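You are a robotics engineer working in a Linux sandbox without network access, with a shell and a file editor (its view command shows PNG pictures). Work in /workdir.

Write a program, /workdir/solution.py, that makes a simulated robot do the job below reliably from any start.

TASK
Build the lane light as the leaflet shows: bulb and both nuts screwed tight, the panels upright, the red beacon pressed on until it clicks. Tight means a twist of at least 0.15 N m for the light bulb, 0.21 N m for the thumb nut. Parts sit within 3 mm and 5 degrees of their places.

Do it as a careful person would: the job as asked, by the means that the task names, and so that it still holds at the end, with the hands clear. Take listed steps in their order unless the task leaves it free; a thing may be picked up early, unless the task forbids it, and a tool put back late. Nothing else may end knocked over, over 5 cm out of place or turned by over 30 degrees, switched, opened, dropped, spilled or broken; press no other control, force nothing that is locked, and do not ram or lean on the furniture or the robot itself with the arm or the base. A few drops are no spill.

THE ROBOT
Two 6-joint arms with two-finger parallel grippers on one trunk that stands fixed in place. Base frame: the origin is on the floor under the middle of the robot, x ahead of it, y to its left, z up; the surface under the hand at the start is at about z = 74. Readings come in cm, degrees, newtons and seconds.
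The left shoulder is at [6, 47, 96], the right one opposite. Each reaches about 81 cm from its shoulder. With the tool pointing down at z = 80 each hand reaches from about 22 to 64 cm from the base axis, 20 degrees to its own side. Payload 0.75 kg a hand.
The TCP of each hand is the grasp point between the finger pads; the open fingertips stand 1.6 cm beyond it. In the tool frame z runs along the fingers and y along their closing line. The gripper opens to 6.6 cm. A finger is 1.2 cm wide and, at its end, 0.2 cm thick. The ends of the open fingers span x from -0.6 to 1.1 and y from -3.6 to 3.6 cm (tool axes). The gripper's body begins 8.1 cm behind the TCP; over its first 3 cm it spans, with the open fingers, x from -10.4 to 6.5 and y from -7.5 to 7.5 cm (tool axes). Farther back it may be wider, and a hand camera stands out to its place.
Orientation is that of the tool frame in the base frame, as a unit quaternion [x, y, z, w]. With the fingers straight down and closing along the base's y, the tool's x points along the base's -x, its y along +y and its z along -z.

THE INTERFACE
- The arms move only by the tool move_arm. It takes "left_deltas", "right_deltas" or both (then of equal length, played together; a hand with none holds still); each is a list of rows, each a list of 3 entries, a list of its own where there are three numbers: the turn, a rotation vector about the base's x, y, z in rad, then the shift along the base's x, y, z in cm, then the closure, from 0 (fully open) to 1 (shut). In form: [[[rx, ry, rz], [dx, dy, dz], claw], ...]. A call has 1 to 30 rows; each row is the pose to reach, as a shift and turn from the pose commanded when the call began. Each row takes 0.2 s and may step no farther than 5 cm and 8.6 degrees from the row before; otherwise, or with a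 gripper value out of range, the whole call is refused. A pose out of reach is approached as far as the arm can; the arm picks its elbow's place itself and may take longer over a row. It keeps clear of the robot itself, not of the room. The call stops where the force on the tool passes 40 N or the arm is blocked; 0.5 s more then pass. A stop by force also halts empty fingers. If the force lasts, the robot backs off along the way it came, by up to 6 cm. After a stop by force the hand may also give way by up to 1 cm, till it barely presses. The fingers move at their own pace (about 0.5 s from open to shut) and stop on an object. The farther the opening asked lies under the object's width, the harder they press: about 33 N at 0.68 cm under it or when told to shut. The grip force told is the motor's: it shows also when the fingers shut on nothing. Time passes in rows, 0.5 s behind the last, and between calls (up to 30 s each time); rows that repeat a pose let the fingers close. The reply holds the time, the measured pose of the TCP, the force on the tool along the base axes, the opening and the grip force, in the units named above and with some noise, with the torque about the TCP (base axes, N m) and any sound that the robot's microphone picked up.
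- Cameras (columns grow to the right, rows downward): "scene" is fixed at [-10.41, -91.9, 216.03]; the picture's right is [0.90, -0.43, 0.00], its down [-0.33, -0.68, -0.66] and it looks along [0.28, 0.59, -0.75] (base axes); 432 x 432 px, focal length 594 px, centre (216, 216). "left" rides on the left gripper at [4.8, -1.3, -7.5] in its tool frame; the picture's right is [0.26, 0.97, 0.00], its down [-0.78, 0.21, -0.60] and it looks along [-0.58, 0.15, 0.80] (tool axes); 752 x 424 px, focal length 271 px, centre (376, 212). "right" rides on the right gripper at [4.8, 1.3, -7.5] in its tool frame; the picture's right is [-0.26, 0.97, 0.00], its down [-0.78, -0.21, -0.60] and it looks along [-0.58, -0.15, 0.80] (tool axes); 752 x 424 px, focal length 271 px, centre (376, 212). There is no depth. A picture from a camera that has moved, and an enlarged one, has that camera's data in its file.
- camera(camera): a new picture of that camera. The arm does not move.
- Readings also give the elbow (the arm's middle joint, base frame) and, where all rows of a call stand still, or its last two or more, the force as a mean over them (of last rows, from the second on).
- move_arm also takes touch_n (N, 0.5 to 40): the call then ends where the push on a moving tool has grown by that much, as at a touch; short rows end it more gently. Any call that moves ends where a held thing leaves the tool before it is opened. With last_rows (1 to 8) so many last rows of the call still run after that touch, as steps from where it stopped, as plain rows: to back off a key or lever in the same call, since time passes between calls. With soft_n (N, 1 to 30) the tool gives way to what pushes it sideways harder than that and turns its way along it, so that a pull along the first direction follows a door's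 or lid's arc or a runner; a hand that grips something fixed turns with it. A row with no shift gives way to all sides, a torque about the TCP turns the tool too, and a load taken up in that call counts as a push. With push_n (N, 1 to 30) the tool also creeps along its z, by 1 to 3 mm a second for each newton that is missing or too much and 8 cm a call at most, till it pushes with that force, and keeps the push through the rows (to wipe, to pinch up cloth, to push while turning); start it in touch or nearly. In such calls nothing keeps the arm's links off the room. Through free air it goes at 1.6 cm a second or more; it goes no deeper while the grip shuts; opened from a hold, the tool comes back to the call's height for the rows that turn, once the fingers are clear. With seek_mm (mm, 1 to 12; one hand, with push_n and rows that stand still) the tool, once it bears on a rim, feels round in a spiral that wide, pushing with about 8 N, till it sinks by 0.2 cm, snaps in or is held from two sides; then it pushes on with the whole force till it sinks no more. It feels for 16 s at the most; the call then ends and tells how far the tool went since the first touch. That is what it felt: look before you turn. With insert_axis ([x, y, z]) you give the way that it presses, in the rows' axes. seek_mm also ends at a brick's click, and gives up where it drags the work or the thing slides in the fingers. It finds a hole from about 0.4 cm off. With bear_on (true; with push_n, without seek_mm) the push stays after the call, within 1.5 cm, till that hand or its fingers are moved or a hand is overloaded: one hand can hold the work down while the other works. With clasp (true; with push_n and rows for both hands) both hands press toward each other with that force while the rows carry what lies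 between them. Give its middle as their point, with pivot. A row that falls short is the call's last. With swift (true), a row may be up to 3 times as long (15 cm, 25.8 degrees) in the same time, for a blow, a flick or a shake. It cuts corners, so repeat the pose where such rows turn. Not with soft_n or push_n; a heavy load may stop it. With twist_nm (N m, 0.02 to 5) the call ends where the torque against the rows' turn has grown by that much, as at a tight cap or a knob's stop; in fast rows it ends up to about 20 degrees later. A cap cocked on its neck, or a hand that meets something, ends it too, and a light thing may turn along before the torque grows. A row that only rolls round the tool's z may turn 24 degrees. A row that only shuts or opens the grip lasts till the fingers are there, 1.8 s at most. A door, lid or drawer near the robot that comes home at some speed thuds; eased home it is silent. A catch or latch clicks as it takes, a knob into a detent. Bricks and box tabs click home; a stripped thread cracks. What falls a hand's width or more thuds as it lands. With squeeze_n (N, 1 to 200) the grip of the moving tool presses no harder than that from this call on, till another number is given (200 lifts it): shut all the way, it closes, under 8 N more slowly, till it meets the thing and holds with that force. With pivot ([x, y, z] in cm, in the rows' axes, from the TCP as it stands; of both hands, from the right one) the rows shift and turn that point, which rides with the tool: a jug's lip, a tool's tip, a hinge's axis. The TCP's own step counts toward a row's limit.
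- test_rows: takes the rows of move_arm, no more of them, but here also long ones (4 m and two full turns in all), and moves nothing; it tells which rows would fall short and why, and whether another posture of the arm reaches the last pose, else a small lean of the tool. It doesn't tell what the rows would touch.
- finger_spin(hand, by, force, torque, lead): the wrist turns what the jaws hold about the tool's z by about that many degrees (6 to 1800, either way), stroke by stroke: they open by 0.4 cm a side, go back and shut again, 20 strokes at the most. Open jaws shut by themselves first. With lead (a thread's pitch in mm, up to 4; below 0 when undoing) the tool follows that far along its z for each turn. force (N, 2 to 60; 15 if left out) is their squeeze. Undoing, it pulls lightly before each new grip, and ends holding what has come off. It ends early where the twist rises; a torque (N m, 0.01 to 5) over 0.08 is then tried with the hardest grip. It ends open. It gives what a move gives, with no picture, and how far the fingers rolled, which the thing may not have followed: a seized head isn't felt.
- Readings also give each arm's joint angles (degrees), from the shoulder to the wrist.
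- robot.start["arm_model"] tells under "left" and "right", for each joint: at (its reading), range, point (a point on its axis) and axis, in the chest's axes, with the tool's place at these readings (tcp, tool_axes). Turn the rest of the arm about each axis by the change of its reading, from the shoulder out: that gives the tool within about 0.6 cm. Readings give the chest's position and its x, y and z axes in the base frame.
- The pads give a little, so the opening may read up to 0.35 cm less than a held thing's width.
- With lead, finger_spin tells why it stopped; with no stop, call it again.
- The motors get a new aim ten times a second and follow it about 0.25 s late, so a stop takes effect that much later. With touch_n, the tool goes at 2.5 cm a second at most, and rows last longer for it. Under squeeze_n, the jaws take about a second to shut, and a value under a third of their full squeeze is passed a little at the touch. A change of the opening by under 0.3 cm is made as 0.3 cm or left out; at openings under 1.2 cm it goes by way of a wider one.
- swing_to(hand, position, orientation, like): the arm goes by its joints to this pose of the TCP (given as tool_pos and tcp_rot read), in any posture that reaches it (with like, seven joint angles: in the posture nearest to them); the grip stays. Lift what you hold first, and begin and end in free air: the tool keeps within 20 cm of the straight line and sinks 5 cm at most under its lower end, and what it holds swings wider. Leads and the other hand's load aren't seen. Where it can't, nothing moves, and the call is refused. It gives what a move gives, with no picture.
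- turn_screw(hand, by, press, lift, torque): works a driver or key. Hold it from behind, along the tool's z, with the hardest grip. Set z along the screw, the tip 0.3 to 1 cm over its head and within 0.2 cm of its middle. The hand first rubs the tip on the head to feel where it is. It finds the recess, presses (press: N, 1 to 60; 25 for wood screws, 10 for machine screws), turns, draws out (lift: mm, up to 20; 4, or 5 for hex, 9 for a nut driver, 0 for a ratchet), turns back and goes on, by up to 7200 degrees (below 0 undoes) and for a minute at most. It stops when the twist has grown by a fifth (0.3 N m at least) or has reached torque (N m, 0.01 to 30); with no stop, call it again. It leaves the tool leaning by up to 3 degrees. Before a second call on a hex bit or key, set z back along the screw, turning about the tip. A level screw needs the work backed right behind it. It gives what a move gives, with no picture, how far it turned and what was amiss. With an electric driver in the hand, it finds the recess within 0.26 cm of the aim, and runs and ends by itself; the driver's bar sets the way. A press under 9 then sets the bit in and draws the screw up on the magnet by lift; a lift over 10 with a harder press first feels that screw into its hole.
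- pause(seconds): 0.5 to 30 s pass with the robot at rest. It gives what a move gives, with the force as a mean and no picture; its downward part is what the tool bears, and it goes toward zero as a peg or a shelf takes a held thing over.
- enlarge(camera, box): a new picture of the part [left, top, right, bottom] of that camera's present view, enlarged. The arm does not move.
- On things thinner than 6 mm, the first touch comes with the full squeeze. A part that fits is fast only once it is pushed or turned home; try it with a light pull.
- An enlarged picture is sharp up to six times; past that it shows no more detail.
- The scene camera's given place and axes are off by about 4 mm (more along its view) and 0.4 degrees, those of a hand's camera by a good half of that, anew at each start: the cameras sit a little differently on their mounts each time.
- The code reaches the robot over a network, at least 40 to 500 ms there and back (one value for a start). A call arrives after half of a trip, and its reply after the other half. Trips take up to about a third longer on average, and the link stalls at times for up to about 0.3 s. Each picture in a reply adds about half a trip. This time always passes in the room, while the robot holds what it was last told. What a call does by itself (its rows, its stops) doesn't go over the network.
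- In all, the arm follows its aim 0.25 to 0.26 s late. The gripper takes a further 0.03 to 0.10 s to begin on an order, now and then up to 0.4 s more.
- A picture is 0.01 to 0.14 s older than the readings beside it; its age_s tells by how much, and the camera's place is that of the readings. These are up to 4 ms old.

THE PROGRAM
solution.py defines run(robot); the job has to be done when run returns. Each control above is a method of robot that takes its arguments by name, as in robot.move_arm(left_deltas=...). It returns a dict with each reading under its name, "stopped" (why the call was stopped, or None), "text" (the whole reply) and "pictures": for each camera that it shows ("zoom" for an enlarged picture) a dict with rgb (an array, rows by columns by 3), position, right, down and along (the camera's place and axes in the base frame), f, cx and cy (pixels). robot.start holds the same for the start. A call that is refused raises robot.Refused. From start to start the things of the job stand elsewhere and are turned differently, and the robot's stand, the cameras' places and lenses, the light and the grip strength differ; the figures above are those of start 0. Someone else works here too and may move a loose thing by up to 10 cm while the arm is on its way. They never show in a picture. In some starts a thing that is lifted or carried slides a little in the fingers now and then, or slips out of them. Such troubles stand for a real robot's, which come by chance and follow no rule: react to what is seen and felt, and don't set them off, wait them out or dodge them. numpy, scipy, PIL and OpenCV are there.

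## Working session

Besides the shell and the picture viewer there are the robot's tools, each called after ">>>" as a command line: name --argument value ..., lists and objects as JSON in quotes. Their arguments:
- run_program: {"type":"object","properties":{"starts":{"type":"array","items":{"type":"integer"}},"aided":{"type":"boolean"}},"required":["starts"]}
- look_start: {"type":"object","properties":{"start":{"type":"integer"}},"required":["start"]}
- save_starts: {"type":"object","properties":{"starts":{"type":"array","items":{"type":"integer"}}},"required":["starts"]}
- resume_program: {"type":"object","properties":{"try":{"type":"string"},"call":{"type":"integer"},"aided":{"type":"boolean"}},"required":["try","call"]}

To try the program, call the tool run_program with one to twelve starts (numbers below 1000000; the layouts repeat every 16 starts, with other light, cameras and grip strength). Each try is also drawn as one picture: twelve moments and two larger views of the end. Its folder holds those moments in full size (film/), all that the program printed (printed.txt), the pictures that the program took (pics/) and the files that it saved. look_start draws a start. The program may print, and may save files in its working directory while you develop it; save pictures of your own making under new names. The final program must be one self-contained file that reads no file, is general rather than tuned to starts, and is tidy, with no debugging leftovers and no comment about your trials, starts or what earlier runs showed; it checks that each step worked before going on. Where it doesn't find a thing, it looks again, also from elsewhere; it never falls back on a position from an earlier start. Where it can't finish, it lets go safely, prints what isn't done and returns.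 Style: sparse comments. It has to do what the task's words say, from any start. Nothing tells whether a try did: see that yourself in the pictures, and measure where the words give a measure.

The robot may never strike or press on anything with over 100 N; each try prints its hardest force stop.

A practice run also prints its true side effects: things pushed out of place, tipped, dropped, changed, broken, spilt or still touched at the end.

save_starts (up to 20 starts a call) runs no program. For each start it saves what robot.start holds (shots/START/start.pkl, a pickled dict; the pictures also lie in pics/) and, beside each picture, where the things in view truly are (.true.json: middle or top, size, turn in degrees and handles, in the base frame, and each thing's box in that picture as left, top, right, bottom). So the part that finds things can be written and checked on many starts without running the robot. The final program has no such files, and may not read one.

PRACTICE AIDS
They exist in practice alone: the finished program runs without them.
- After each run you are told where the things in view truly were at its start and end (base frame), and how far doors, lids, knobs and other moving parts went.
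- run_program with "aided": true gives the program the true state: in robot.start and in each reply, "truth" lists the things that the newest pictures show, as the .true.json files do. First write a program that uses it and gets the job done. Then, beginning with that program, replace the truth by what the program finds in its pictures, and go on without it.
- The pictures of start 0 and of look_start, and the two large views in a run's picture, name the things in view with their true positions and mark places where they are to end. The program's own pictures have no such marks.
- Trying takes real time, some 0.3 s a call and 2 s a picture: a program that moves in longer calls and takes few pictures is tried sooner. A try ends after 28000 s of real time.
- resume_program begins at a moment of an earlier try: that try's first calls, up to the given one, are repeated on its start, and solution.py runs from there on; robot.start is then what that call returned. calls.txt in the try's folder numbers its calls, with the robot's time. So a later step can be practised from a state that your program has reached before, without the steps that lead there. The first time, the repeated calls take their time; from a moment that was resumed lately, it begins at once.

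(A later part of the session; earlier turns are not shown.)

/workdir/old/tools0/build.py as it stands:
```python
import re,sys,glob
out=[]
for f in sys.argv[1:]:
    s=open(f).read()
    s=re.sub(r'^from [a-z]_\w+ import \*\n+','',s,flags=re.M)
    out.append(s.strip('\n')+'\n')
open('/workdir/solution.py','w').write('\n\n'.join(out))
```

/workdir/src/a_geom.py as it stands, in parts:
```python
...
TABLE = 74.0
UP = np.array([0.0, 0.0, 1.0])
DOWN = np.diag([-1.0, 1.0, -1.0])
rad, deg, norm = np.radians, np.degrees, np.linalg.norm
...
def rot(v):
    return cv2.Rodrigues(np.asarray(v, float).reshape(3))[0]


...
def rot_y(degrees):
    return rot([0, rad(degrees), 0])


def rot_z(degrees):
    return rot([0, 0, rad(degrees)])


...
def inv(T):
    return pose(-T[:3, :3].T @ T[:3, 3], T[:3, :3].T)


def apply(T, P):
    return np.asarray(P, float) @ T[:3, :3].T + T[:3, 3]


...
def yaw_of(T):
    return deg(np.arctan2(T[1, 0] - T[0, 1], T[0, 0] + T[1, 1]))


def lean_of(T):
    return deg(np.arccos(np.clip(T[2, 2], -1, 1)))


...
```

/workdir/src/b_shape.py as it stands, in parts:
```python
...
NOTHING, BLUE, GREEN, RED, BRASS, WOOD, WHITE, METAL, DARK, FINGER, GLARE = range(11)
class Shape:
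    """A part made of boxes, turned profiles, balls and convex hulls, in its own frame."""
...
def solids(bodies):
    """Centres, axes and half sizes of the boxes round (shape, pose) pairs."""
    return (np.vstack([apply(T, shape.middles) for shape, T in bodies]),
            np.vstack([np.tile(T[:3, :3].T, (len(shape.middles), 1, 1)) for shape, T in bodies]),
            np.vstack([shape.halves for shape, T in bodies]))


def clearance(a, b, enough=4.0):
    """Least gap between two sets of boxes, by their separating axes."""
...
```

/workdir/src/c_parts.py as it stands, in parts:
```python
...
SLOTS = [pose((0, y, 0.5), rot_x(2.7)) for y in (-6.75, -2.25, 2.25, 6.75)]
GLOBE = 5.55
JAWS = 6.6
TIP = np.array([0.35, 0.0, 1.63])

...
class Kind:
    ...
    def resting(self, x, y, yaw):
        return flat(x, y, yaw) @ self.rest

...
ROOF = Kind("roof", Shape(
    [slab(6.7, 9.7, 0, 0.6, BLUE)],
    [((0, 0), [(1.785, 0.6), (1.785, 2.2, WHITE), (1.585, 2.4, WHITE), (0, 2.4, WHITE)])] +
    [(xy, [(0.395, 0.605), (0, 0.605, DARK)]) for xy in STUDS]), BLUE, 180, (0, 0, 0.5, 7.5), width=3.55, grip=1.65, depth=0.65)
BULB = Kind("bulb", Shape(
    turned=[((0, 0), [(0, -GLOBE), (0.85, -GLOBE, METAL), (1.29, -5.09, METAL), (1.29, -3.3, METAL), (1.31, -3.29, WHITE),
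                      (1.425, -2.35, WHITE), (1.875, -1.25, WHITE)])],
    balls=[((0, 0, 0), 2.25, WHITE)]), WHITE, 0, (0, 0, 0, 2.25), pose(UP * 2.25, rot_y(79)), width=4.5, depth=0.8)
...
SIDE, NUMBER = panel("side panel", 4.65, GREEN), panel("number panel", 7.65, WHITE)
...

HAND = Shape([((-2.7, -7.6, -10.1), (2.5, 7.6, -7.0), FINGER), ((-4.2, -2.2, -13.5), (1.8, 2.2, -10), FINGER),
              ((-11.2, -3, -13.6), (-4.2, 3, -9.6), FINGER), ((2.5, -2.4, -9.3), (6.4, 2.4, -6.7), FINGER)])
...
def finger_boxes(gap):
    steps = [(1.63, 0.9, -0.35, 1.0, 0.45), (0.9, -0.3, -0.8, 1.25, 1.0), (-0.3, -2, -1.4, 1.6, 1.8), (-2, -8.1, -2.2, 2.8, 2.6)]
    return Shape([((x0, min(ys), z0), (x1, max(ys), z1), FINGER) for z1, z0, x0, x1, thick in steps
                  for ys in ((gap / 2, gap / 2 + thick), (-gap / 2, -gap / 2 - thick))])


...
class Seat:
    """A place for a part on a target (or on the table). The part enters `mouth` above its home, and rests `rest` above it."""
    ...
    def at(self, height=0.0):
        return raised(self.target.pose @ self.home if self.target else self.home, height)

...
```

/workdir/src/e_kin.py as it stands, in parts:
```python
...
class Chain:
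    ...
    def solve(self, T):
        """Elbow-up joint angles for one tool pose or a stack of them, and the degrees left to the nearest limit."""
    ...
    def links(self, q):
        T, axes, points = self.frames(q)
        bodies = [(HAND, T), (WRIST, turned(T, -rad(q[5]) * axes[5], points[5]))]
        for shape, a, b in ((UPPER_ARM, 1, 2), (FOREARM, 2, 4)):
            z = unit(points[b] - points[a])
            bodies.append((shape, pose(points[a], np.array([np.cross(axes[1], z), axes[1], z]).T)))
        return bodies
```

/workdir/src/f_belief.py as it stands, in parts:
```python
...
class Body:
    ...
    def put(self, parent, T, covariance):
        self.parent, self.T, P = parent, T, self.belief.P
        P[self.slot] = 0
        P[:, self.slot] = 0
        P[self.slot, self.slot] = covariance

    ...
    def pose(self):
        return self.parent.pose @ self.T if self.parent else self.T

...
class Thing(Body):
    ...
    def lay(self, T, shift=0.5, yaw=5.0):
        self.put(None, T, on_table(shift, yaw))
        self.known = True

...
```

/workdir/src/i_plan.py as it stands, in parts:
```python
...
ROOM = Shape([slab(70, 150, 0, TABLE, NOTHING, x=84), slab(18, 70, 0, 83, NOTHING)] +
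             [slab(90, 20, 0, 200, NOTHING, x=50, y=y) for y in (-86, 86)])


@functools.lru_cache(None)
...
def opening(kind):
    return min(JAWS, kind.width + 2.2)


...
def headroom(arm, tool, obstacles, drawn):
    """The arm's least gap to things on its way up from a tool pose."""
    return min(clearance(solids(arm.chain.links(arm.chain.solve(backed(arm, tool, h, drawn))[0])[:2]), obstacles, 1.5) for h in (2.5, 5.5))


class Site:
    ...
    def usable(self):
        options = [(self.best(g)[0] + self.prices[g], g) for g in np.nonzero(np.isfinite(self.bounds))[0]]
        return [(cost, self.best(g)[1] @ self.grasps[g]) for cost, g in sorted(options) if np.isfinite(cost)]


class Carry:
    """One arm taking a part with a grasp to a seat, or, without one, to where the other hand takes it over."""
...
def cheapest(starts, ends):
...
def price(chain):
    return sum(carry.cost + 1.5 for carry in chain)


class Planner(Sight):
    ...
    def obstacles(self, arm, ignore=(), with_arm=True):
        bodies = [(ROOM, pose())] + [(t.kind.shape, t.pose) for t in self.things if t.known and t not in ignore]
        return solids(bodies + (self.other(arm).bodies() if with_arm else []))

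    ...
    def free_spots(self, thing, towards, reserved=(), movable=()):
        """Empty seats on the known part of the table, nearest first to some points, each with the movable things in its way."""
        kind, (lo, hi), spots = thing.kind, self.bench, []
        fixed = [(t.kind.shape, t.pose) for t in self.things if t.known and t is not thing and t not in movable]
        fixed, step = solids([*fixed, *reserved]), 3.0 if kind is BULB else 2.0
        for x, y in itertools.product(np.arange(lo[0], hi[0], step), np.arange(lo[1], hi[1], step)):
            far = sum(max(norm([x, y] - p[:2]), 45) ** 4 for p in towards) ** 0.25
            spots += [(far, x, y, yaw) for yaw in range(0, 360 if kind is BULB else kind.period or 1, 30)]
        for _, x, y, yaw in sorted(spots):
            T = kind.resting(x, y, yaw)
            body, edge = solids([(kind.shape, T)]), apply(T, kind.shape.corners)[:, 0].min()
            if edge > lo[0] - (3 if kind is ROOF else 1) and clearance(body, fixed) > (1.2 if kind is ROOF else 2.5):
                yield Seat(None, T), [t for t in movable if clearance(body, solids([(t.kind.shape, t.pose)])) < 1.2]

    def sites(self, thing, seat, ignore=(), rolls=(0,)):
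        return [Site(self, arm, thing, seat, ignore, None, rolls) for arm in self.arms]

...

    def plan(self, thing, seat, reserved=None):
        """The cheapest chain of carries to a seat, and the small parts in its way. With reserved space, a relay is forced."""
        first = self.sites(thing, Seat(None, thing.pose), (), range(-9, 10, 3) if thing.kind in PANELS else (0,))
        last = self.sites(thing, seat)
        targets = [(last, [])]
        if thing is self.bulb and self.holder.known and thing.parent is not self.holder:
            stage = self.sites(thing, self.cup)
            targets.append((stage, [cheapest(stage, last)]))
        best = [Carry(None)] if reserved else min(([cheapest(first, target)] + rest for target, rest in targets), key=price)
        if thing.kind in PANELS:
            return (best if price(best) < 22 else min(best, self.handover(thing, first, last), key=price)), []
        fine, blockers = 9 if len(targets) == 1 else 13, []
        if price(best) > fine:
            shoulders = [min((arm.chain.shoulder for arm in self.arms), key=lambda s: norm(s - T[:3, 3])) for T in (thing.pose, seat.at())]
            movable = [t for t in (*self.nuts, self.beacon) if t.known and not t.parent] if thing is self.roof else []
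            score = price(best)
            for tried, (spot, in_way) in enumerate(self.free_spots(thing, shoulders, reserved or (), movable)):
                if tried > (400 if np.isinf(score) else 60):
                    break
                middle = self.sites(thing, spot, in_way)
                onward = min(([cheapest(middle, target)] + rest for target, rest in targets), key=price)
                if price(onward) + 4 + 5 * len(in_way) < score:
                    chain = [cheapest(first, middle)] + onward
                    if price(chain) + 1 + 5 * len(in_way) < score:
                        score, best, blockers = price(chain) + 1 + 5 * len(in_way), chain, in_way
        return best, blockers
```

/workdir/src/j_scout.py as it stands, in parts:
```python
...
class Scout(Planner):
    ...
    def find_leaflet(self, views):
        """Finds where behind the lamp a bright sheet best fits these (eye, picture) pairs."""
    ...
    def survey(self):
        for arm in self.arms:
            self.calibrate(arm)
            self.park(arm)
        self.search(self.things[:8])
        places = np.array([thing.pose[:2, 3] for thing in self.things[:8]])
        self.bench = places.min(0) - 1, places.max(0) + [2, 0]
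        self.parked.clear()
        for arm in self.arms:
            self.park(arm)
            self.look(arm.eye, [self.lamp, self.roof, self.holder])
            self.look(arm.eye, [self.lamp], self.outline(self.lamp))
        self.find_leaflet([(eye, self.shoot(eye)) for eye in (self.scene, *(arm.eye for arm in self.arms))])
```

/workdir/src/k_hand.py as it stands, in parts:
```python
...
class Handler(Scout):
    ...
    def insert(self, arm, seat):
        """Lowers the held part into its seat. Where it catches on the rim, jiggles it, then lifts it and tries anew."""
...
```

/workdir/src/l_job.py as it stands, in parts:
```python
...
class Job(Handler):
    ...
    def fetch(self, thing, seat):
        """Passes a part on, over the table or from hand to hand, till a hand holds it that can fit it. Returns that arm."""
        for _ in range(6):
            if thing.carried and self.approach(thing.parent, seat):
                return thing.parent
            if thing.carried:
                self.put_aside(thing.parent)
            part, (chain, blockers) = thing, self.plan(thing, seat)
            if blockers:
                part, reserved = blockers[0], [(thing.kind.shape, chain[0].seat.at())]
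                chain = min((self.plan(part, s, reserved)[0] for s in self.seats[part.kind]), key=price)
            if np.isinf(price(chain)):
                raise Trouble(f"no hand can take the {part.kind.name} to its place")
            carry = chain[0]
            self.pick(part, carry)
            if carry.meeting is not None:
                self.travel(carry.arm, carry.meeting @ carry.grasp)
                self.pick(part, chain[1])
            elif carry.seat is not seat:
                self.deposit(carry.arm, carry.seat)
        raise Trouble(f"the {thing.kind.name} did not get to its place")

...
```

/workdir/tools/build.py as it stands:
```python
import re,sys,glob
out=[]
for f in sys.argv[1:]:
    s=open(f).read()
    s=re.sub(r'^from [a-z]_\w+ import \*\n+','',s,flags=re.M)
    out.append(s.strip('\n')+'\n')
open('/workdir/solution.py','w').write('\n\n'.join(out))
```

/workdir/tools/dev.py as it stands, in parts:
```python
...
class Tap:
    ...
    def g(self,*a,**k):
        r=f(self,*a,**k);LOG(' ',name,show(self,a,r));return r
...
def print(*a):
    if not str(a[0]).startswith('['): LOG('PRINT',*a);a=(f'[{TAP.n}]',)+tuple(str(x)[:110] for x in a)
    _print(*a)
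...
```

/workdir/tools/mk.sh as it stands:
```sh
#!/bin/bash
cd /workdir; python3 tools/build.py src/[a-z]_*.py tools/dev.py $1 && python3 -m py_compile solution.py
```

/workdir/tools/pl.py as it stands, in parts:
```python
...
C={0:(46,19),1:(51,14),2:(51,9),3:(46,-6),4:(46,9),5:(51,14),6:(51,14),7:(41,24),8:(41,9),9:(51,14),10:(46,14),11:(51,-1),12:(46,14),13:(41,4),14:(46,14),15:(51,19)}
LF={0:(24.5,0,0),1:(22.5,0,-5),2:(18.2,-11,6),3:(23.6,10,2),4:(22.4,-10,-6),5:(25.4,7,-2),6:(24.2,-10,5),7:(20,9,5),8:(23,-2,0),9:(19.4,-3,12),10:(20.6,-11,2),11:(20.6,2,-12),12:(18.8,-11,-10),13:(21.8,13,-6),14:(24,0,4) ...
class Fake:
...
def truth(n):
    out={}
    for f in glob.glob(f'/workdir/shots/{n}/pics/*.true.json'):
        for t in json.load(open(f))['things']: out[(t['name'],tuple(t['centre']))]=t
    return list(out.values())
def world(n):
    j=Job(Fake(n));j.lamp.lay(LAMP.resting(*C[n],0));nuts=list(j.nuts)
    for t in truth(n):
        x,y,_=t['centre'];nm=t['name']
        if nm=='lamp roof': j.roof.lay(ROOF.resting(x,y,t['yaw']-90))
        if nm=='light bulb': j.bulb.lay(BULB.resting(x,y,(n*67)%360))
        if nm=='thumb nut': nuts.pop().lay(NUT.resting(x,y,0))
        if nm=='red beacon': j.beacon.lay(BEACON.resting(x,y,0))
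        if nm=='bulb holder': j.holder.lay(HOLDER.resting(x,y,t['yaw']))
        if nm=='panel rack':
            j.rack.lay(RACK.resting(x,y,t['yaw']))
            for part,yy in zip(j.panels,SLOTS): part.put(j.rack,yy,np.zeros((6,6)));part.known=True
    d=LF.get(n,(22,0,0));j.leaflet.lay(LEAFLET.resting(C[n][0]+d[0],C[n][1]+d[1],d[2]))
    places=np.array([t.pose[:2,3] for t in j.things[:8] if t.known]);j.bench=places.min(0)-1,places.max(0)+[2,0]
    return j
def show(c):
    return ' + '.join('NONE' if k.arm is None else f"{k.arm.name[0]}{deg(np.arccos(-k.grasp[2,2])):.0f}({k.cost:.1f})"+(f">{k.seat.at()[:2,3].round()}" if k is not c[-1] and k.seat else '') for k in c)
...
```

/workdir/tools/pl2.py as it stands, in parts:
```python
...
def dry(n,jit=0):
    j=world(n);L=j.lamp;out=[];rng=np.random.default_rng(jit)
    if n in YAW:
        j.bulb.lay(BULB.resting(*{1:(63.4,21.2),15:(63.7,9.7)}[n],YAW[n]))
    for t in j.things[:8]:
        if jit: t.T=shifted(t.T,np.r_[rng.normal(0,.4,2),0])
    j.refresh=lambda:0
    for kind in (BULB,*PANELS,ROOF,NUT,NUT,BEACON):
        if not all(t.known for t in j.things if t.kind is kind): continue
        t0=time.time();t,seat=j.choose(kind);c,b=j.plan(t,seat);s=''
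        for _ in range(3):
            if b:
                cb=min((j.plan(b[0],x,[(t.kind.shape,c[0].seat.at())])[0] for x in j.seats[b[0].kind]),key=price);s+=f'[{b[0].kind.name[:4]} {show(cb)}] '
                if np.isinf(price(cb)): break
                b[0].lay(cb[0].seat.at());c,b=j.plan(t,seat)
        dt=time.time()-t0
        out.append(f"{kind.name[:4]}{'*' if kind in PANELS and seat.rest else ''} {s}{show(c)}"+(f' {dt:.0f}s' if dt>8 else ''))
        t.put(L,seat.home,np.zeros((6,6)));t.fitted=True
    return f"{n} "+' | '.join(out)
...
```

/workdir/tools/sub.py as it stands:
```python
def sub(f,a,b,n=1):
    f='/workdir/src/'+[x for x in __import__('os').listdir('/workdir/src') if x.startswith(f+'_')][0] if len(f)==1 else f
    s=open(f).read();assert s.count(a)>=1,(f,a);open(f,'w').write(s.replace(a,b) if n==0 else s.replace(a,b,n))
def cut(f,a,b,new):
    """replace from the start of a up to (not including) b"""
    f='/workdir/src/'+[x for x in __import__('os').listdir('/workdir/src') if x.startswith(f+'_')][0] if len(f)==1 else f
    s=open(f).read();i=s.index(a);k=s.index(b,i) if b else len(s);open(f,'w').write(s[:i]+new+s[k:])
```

```bash
cd /workdir && cat > /tmp/a.py <<'E'
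import sys;sys.path.insert(0,'/workdir/tools')
from pl import *
import e_kin
from multiprocessing import Pool
def go(n):
    j=world(n);j.bulb.lay(BULB.resting(*{1:(63.4,21.2),15:(63.7,9.7)}[n],{1:18,15:206}[n]))
    a=j.arms[0];obs=j.obstacles(a,[j.bulb],False);c=apply(j.bulb.pose,(0,0,-4.0));ax=j.bulb.pose[:3,2];res=[]
    H=Shape([((-2.7,-7.55,-10.1),(2.5,7.55,-7.7),FINGER)]+[(l,h,FINGER) for l,h in zip(HAND.lo[1:],HAND.hi[1:])])
    for az,tilt,roll,depth in itertools.product(range(0,360,10),range(6,90,5),range(0,360,10),(0.5,)):
        Rm=rot(rad(tilt)*np.array([-np.sin(rad(az)),np.cos(rad(az)),0]))@rot_z(roll)@DOWN
        if abs(Rm[:,1]@ax)>0.6: continue
        T=pose(c,Rm)@inv(pose((.35,0,1.63-depth)));q,room=a.chain.solve(T)
        if room<0: continue
        tips=apply(T,[(x,y,1.63) for x in(-.13,.87) for y in(-2.3,2.3)])[:,2].min()-74
        if tips<-0.2: continue
        L=a.chain.links(q);g=clearance(solids([(H,T)]+L[1:]),obs);f=clearance(solids([(finger_boxes(4.4),T)]),tuple(x[1:] for x in obs))
        if min(g,f)>0.0: res.append((min(g,f),az,tilt,roll,depth,room,tips,deg(np.arcsin(Rm[2,1])),deg(np.arcsin(Rm[:,1]@ax)),deg(np.arcsin(-Rm[:,2]@ax))))
    res.sort(reverse=True);return np.array(res)
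for r in Pool(2).map(go,(1,15)):
    print(len(r))
    if len(r): print(r[:9]);print(r[r[:,6]>.2][:9])
for n in range(16):
    print(n,C[n],[ (t['centre'][:2],t['yaw']) for t in truth(n) if t['name']=='light bulb'])
E
time python3 /tmp/a.py
```

```text
0
1
[[  0.43 140.    41.     0.     0.5    0.61  -0.12 -24.94 -35.01  23.95]]
[]
0 (46, 19) [([58.8, 18.1], -13.0)]
1 (51, 14) [([61.9, 20.7], -65.0)]
2 (51, 9) [([30.2, -3.7], -150.0)]
3 (46, -6) [([31.5, 1.1], -161.0)]
4 (46, 9) [([30.1, 8.1], -173.0)]
5 (51, 14) [([36.1, 17.9], 25.0)]
6 (51, 14) [([59.5, -25.1], -92.0)]
7 (41, 24) [([52.3, 24.3], -123.0)]
8 (41, 9) [([38.8, -14.9], -104.0)]
9 (51, 14) [([31.4, -12.5], -95.0)]
10 (46, 14) [([37.8, -19.7], -178.0)]
11 (51, -1) [([35.7, -3.1], 156.0)]
12 (46, 14) [([34.7, 6.1], -178.0)]
13 (41, 4) [([30.5, 9.1], 146.0)]
14 (46, 14) [([31.4, 30.1], 82.0)]
15 (51, 19) [([65.2, 10.4], 26.0)]
real	0m2.899s
user	0m4.256s
sys	0m0.122s
```

```bash
cd /workdir && cat > /tmp/a.py <<'E'
import sys;sys.path.insert(0,'/workdir/tools')
from pl import *
import e_kin
from multiprocessing import Pool
H=Shape([((-2.7,-7.55,-10.1),(2.5,7.55,-7.7),FINGER)]+[(l,h,FINGER) for l,h in zip(HAND.lo[1:],HAND.hi[1:])])
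def best(j,depth,step=10):
    a=j.arms[0];obs=j.obstacles(a,[j.bulb],False);c=j.bulb.pose[:3,3];ax=j.bulb.pose[:3,2];res=[]
    G=np.array(list(itertools.product(range(60,240,step),range(16,70,4),range(0,360,step))),float)
    Rm=(Rotation.from_rotvec(rad(G[:,1:2])*np.c_[-np.sin(rad(G[:,0])),np.cos(rad(G[:,0])),0*G[:,0]])*Rotation.from_euler('z',G[:,2:],degrees=True)).as_matrix()@DOWN
    T=np.tile(np.eye(4),(len(G),1,1));T[:,:3,:3]=Rm;T[:,:3,3]=c;T=T@inv(pose((.35,0,1.63-depth)))
    Q,room=a.chain.solve(T)
    tips=(T[:,2]@np.array([(x,y,1.63,1) for x in(-.13,.87) for y in(-3.0,3.0)]).T).min(1)-74
    for i in np.nonzero((room>0)&(room<14)&(tips>.2)&(abs(Rm[:,:,1]@ax)<.66))[0]:
        L=a.chain.links(Q[i]);g=clearance(solids([(H,T[i])]+L[1:2]),obs)
        if g>-1: res.append((g,*G[i],depth,room[i],tips[i],deg(np.arcsin(Rm[i,2,1])),deg(np.arcsin(Rm[i,:,1]@ax))))
    res.sort(reverse=True);return np.array(res)
def go(a):
    j=world(15);j.bulb.lay(BULB.resting(a[0],a[1],206));r=best(j,a[2]);return r[:1]
P=Pool(2)
for d in (0.3,0,-.3,-.6): print(go((63.7,9.7,d)))
ys=(4,7,9.7,12,15,18)
for x in (62,63.7,65.5,67): print(x,np.array([r[0,0] if len(r) else -1 for r in P.map(go,[(x,y,.4) for y in ys])]))
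E
time python3 /tmp/a.py
```

```text
[[ -0.29 120.    36.   180.     0.3    1.41   0.34  30.6   32.6 ]]
[[  0.98 110.    40.   190.     0.     0.49   0.3   39.27  21.57]]
[[  1.17 110.    40.   190.    -0.3    1.19   0.53  39.27  21.57]]
[[  1.36 110.    40.   190.    -0.6    1.87   0.76  39.27  21.57]]
62 [-0.55 -0.2  -0.29  1.2   1.78  1.84]
63.7 [-1.   -1.   -0.26  1.13  2.6   2.58]
65.5 [-1.   -1.    0.24  1.11  3.15  2.89]
67 [-1.   -1.   -0.84  1.51  2.68  3.19]
real	0m4.868s
user	0m6.987s
sys	0m0.341s
```

```bash
cd /workdir && python3 - <<'E'
import sys;sys.path.insert(0,'/workdir/tools')
from pl import *
for n in (0,1,14,15):
    j=world(n);st=Fake(n).start
    j.find_leaflet([(e,e.plain) for e in (j.scene,)]);print(n,j.leaflet.pose[:2,3]-C[n],yaw_of(j.leaflet.pose),j.rack.known,j.rack.pose[:3,3],yaw_of(j.rack.pose))
    print([(t['name'],t['centre'],t['yaw']) for t in truth(n) if 'panel' in t['name']])
E
```

```text
0 [24.2  0. ] -1.0 True [39.8 42.9 74. ] -52.99999999999999
[('side panel', [34.2, 38.7, 79.9], -53.0), ('number panel', [41.4, 44.1, 79.9], -53.0), ('side panel', [37.8, 41.4, 79.9], -53.0), ('number panel', [45.0, 46.8, 79.9], -53.0), ('panel rack', [39.8, 42.9, 75.0], -53.0)]
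1 [21.8  9. ] -5.5 False [0. 0. 0.] 0.0
[('side panel', [51.3, 37.1, 79.9], -75.0), ('number panel', [60.0, 39.5, 79.9], -75.0), ('side panel', [55.6, 38.3, 79.9], -75.0), ('number panel', [64.3, 40.7, 79.9], -75.0)]
14 [ 24.2 -10. ] 3.5 True [48.  36.8 74. ] -78.0
[('side panel', [41.2, 35.4, 79.9], -78.0), ('number panel', [50.0, 37.3, 79.9], -78.0), ('side panel', [45.6, 36.3, 79.9], -78.0), ('number panel', [54.4, 38.2, 79.9], -78.0), ('panel rack', [48.0, 36.8, 75.0], -78.0)]
15 [23.6  0. ] 3.5 False [0. 0. 0.] 0.0
[('side panel', [44.1, 38.8, 79.9], -61.0), ('number panel', [52.0, 43.2, 79.9], -61.0), ('side panel', [48.0, 41.0, 79.9], -61.0), ('number panel', [55.9, 45.3, 79.9], -61.0)]
```

```bash
cd /workdir && python3 - <<'E'
import sys;sys.path.insert(0,'/workdir/tools')
from sub import *
s=open('tools/pl.py').read()
s=s.replace("1:(22.5,0,-5)","1:(21.8,9,-5.5)").replace("14:(24,0,4),15:(24.5,0,4)","14:(24.2,-10,3.5),15:(23.6,0,3.5)")
s=s.replace("    for t in truth(n):\n","    for t in truth(n)+{1:[dict(name='panel rack',centre=(57.9,39.1,0),yaw=-75)],15:[dict(name='panel rack',centre=(50.1,42.2,0),yaw=-61)]}.get(n,[]):\n")
open('tools/pl.py','w').write(s)
sub('c','(2.5, 7.6, -7.0)','(2.5, 7.6, -7.6)')
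sub('i','''    def plan(self, thing, seat, reserved=None):''','''    def pinch(self, thing):
        """A carry that only gets a ball out of a tight place: with the very fingertips, at the end of an arm's reach."""
        best, centre = Carry(None), thing.pose[:3, 3]
        tips = [(x, y, TIP[2]) for x in (-0.15, 0.9) for y in (-JAWS / 2, JAWS / 2)]
        for arm, bearing, roll in itertools.product(self.arms, range(0, 360, 10), range(0, 360, 10)):
            obstacles = self.obstacles(arm, [thing], False)
            tools = np.array([pose(centre, rot_z(bearing) @ rot_y(tilt) @ rot_z(roll) @ DOWN) for tilt in range(50)]) @ pose(0.1 * UP - TIP)
            for tool in tools[arm.chain.solve(tools)[1] > 0][:6:2]:
                if apply(tool, tips)[:, 2].min() > TABLE + 0.05 and abs(tool[:3, 1] @ thing.pose[:3, 2]) < 0.6:
                    gap = min(clearance(solids(arm.chain.links(arm.chain.solve(tool)[0])), obstacles, 1.5), headroom(arm, tool, obstacles, 0))
                    cost = 2 / max(gap, 1e-3) + 2 * abs(tool[2, 1]) + sum(norm(tool - failed) < 0.4 for failed in arm.failures)
                    if gap > 0.25 and cost < best.cost:
                        best = Carry(arm, cost, inv(thing.pose) @ tool)
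        return [best]

    def plan(self, thing, seat, reserved=None):''')
sub('i','''        return best, blockers''','''        return (self.pinch(thing) if thing is self.bulb and np.isinf(price(best)) else best), blockers''')
sub('l','elif carry.seat is not seat:','elif carry.seat not in (seat, None):')
E
time python3 tools/pl2.py 1 15; J=1 python3 tools/pl2.py 1 15; J=2 python3 tools/pl2.py 1 15
```

```text
1 bulb l77(3.2) 62s | side l24(4.1) | side l0(2.0) | numb l30(4.6) | numb l0(2.1) | roof NONE | thum l36(5.1) | thum l0(2.2) | beac r12(2.8)>[35.  4.] + l12(2.1)
15 bulb NONE 63s | side l18(2.7) | side l0(1.8) | numb l18(3.3) | numb l0(2.0) | roof r42(6.3)>[37. 15.] + l6(2.5) | thum r0(2.3)>[35. -7.] + l24(3.1) 9s | thum l24(4.6) | beac r0(1.8)>[35. -9.] + l24(2.8)
1 bulb l77(6.5) 61s | side l24(4.0) | side l0(2.0) | numb l30(4.6) | numb l0(2.1) | roof NONE | thum l36(4.9) | thum l0(2.1) | beac r12(2.7)>[35.  4.] + l12(2.1)
15 bulb l85(4.2) 61s | side l18(2.7) | side l0(1.8) | numb l18(3.3) | numb l0(2.0) | roof [thum l18(4.5)>[35. 39.] + l6(2.0)] r42(6.4)>[37. 15.] + l6(2.5) 14s | thum r0(2.3)>[35. -7.] + l24(3.1) 9s | thum l6(2.0) | beac r0(1.8)>[35. -9.] + l24(2.8)
1 bulb l81(5.4) 60s | side l24(4.1) | side l0(2.0) | numb l30(4.7) | numb l0(2.2) | roof NONE | thum l36(5.0) | thum l0(2.2) | beac r12(2.8)>[35.  4.] + l12(2.1)
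15 bulb NONE 57s | side l18(2.8) | side l0(1.8) | numb l18(3.4) | numb l0(2.0) | roof r42(6.4)>[37. 15.] + l6(2.5) | thum r0(2.3)>[35. -7.] + l24(3.1) 9s | thum l24(4.9) | beac r0(1.8)>[35. -9.] + l24(2.8)
real	1m16.945s
user	2m24.797s
sys	0m0.119s
```

```bash
cd /workdir && python3 - <<'E'
import sys;sys.path.insert(0,'/workdir/tools')
from sub import *
s=open('tools/pl.py').read()
s=s.replace("j.bench=places.min(0)-1,places.max(0)+[2,0]","j.bench=np.array([C[n][0]-APRON+2,places[:,1].min()-1]),places.max(0)+[2,0]")
open('tools/pl.py','w').write(s)
sub('c','GLOBE = 5.55\n','GLOBE = 5.55\nAPRON = 22.0  # of table in front of the lamp\'s middle\n')
sub('j','self.bench = places.min(0) - 1, places.max(0) + [2, 0]','self.bench = np.array([self.lamp.pose[0, 3] - APRON + 2, places[:, 1].min() - 1]), places.max(0) + [2, 0]')
sub('i','edge > lo[0] - (3 if kind is ROOF else 1)','edge > lo[0] - (3 if kind is ROOF else 0)')
sub('i','return min(JAWS, kind.width + 2.2)','return 6.0 if kind is BULB else min(JAWS, kind.width + 2.2)')
sub('i','for y in (-JAWS / 2, JAWS / 2)]','for y in (-0.5 * opening(BULB), 0.5 * opening(BULB))]')
sub('i','''        last = self.sites(thing, seat)
''','''        if thing is self.bulb and not any(site.usable() for site in first):
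            return self.pinch(thing), []
        last = self.sites(thing, seat)
''')
sub('i','''        return (self.pinch(thing) if thing is self.bulb and np.isinf(price(best)) else best), blockers''','''        return best, blockers''')
E
time python3 tools/pl2.py 1 15; J=1 python3 tools/pl2.py 1 15; J=2 python3 tools/pl2.py 1 15
```

```text
1 bulb l77(3.2) | side l24(4.1) | side l0(2.0) | numb l30(4.6) | numb l0(2.1) | roof NONE | thum l36(5.1) | thum l0(2.2) | beac r12(2.7)>[35.  4.] + l12(2.1)
15 bulb l86(3.4) | side l18(2.7) | side l0(1.8) | numb l18(3.3) | numb l0(2.0) | roof r42(6.1)>[35. 15.] + l0(2.0) | thum r0(2.3)>[33. -7.] + l24(3.1) 9s | thum l24(4.6) | beac r0(1.8)>[35. -9.] + l24(2.9)
1 bulb l77(6.5) | side l24(4.0) | side l0(2.0) | numb l30(4.6) | numb l0(2.1) | roof NONE | thum l36(4.9) | thum l0(2.1) | beac r12(2.6)>[35.  4.] + l12(2.0)
15 bulb l86(3.5) | side l18(2.7) | side l0(1.8) | numb l18(3.3) | numb l0(2.0) | roof r42(6.1)>[35. 15.] + l0(2.0) | thum r0(2.3)>[33. -7.] + l24(3.1) 9s | thum l18(4.3) | beac r0(1.8)>[35. -9.] + l24(2.9)
1 bulb l81(5.4) | side l24(4.1) | side l0(2.0) | numb l30(4.7) | numb l0(2.2) | roof NONE | thum l36(5.0) | thum l0(2.2) | beac r12(2.7)>[35.  4.] + l12(2.1)
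15 bulb l86(5.1) | side l18(2.8) | side l0(1.8) | numb l18(3.4) | numb l0(2.0) | roof r42(6.1)>[35. 15.] + l0(2.0) | thum r0(2.3)>[33. -7.] + l24(3.1) 9s | thum l24(4.9) | beac r0(1.8)>[35. -9.] + l24(2.9)
real	0m18.217s
user	0m31.409s
sys	0m0.199s
```

```bash
cd /workdir && cat > /tmp/c.py <<'E'
import sys;sys.path.insert(0,'/workdir/tools')
from pl import *
j=world(1);L=j.lamp
for t,s in zip([j.bulb,*j.panels],[j.seats[BULB][0],*j.seats[SIDE],*j.seats[NUMBER]]): t.put(L,s.home,np.zeros((6,6)));t.fitted=True
t=j.roof;seat=j.seats[ROOF][0]
first=j.sites(t,Seat(None,t.pose));last=j.sites(t,seat)
print([len(s.usable()) for s in first+last],j.bench)
print([(round(c,1),round(lean_of(g@pose(R=DOWN)))) for c,g in first[1].usable()[:8]])
sh=[j.arms[1].chain.shoulder,j.arms[0].chain.shoulder]
for k,(sp,w) in enumerate(j.free_spots(t,sh,(),[*j.nuts,j.beacon])):
    if k>40: break
    m=j.sites(t,sp,w)
    if k%3==0: print(sp.at()[:2,3],round(yaw_of(sp.at())),len(w),show([cheapest(first,m)]),show([cheapest(m,last)]))
E
python3 /tmp/c.py
```

```text
[0, 18, 238, 2] (array([ 31. , -17.5]), array([67.1, 39.1]))
[(np.float64(2.3), 36), (np.float64(2.4), 36), (np.float64(2.6), 36), (np.float64(2.6), 30), (np.float64(2.7), 42), (np.float64(3.0), 36), (np.float64(3.0), 42), (np.float64(3.3), 36)]
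[35.  10.5] 0 2 NONE l6(2.1)
[37.  12.5] 0 2 NONE l12(2.8)
[37.  14.5] 0 2 NONE l12(2.8)
[39.  14.5] 0 2 NONE l18(3.2)
[35.  18.5] 0 1 NONE l6(2.3)
[39.  18.5] 0 1 NONE l18(3.2)
[ 41.  -17.5] 120 1 r30(4.7) NONE
[ 43.  -17.5] 120 1 r30(4.6) NONE
[49.  -9.5] 0 1 r30(4.9) NONE
[ 49.  -11.5] 0 1 r30(4.8) NONE
[ 45.  -17.5] 90 1 r36(5.0) NONE
[ 47.  -15.5] 120 1 r30(4.5) NONE
[39.  22.5] 0 1 NONE l24(3.4)
[ 49.  -13.5] 150 1 r30(4.9) NONE
```

```bash
cd /workdir && python3 - <<'E'
import sys;sys.path.insert(0,'/workdir/tools')
from sub import *
s=open('src/i_plan.py').read()
i=s.index("        fine, blockers = 9 if")
s=s[:i]+'''        options = [(price(best), best, [])]
        if price(best) > (9 if len(targets) == 1 else 13):
            shoulders = [min((arm.chain.shoulder for arm in self.arms), key=lambda s: norm(s - T[:3, 3])) for T in (thing.pose, seat.at())]
            movable = [t for t in (*self.nuts, self.beacon) if t.known and not t.parent] if thing is self.roof else []
            for tried, (spot, in_way) in enumerate(self.free_spots(thing, shoulders, reserved or (), movable)):
                score = min(option[0] for option in options)
                if tried > (400 if score > DETOUR else 60):
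                    break
                middle = self.sites(thing, spot, in_way)
                onward = min(([cheapest(middle, target)] + rest for target, rest in targets), key=price)
                beyond = min(price(onward), DETOUR + tried / 10) + 1 + 5 * len(in_way)
                if beyond + 3 < score:
                    carry = cheapest(first, middle)
                    options.append((price([carry]) + beyond, [carry] + onward * int(np.isfinite(price(onward))), in_way))
        return min(options, key=lambda option: option[0])[1:]
'''
s=s.replace("""for y in (-86, 86)])
""","""for y in (-86, 86)])
DETOUR = 50  # the price of a relay that only brings a part nearer
""")
open('src/i_plan.py','w').write(s)
sub('l','''        for _ in range(6):
            if thing.carried and''','''        for _ in range(9):
            if thing.carried and''')
s=open('tools/pl2.py').read()
s=s.replace("""        for _ in range(3):
            if b:""","""        for _ in range(6):
            if not b and c[-1].seat not in (None,seat) and c[-1].seat.target is None:
                s+=f'{show(c)}>>{c[0].seat.at()[:2,3]} ';t.lay(c[0].seat.at());c,b=j.plan(t,seat)
            if b:""")
open('tools/pl2.py','w').write(s)
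E
time python3 tools/pl2.py 1 15 3 5 6 9
```

```text
1 bulb l77(3.2) | side l24(4.1) | side l0(2.0) | numb l30(4.6) | numb l0(2.1) | roof [beac r24(3.3)>[51. -4.] + r30(4.2)] r30(4.7)>>[ 41.  -17.5] [thum l0(2.2)>[45. 36.] + l0(1.9)] r42(6.4)>[35. 16.] + l6(2.2) 21s | thum l36(5.1) | thum l0(1.9) | beac r24(3.4)>[35.  4.] + l12(2.1)
15 bulb l86(3.4) | side l18(2.7) | side l0(1.8) | numb l18(3.3) | numb l0(2.0) | roof r42(6.1)>[35. 15.] + l0(2.0) | thum r0(2.3)>[33. -7.] + l24(3.1) 9s | thum l24(4.6) | beac r0(1.8)>[35. -9.] + l24(2.9)
3 bulb r54(6.6) | side l36(10.3) + r24(0.0) | side l24(4.0) | numb l24(7.6) | numb* l48(6.8) | roof r18(2.6) | thum r18(4.3) | thum r6(2.1) | beac r6(2.6)
5 bulb l72(7.2) | side l24(4.1) | side l0(2.0) | numb l30(4.3) | numb l0(2.1) | roof [thum l0(2.2)>[33. 24.] + l0(2.0)] r42(5.7)>[35. 10.] + l6(2.1) 9s | thum r0(2.2)>[ 33. -12.] + l30(3.9) | thum l0(2.1) | beac r24(3.4)>[35.  4.] + l12(2.1)
6 bulb r99(2.9)>[34.  7.] + l36(5.8) 10s | side l24(4.1) | side l0(2.0) | numb l30(4.7) | numb l0(2.2) | roof [thum l36(5.7)>[43. 39.] + l0(1.9)] r30(4.8)>[35.  9.] + l6(2.1) 25s | thum r0(2.2)>[ 33. -13.] + l30(4.0) 9s | thum l0(1.9) | beac r12(2.7)>[35.  3.] + l12(2.1)
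9 bulb r54(6.1)>[38. -5.] + l18(2.5) | side l24(4.0) | side l0(1.9) | numb l24(4.3) | numb l0(2.1) | roof [thum l0(2.4)>[33. 24.] + l0(2.0)] r24(3.5)>[35. 10.] + l6(2.1) 10s | thum r0(2.2)>[ 33. -14.] + l30(4.3) 9s | thum l0(2.1) | beac r12(2.8)>[35.  4.] + l12(2.1)
real	1m21.338s
user	2m32.177s
sys	0m0.134s
```

```bash
cd /workdir && tools/mk.sh /tmp/full.py && cat /tmp/full.py && cp -r src old/src_028
```

```text
run=traced(run)
```

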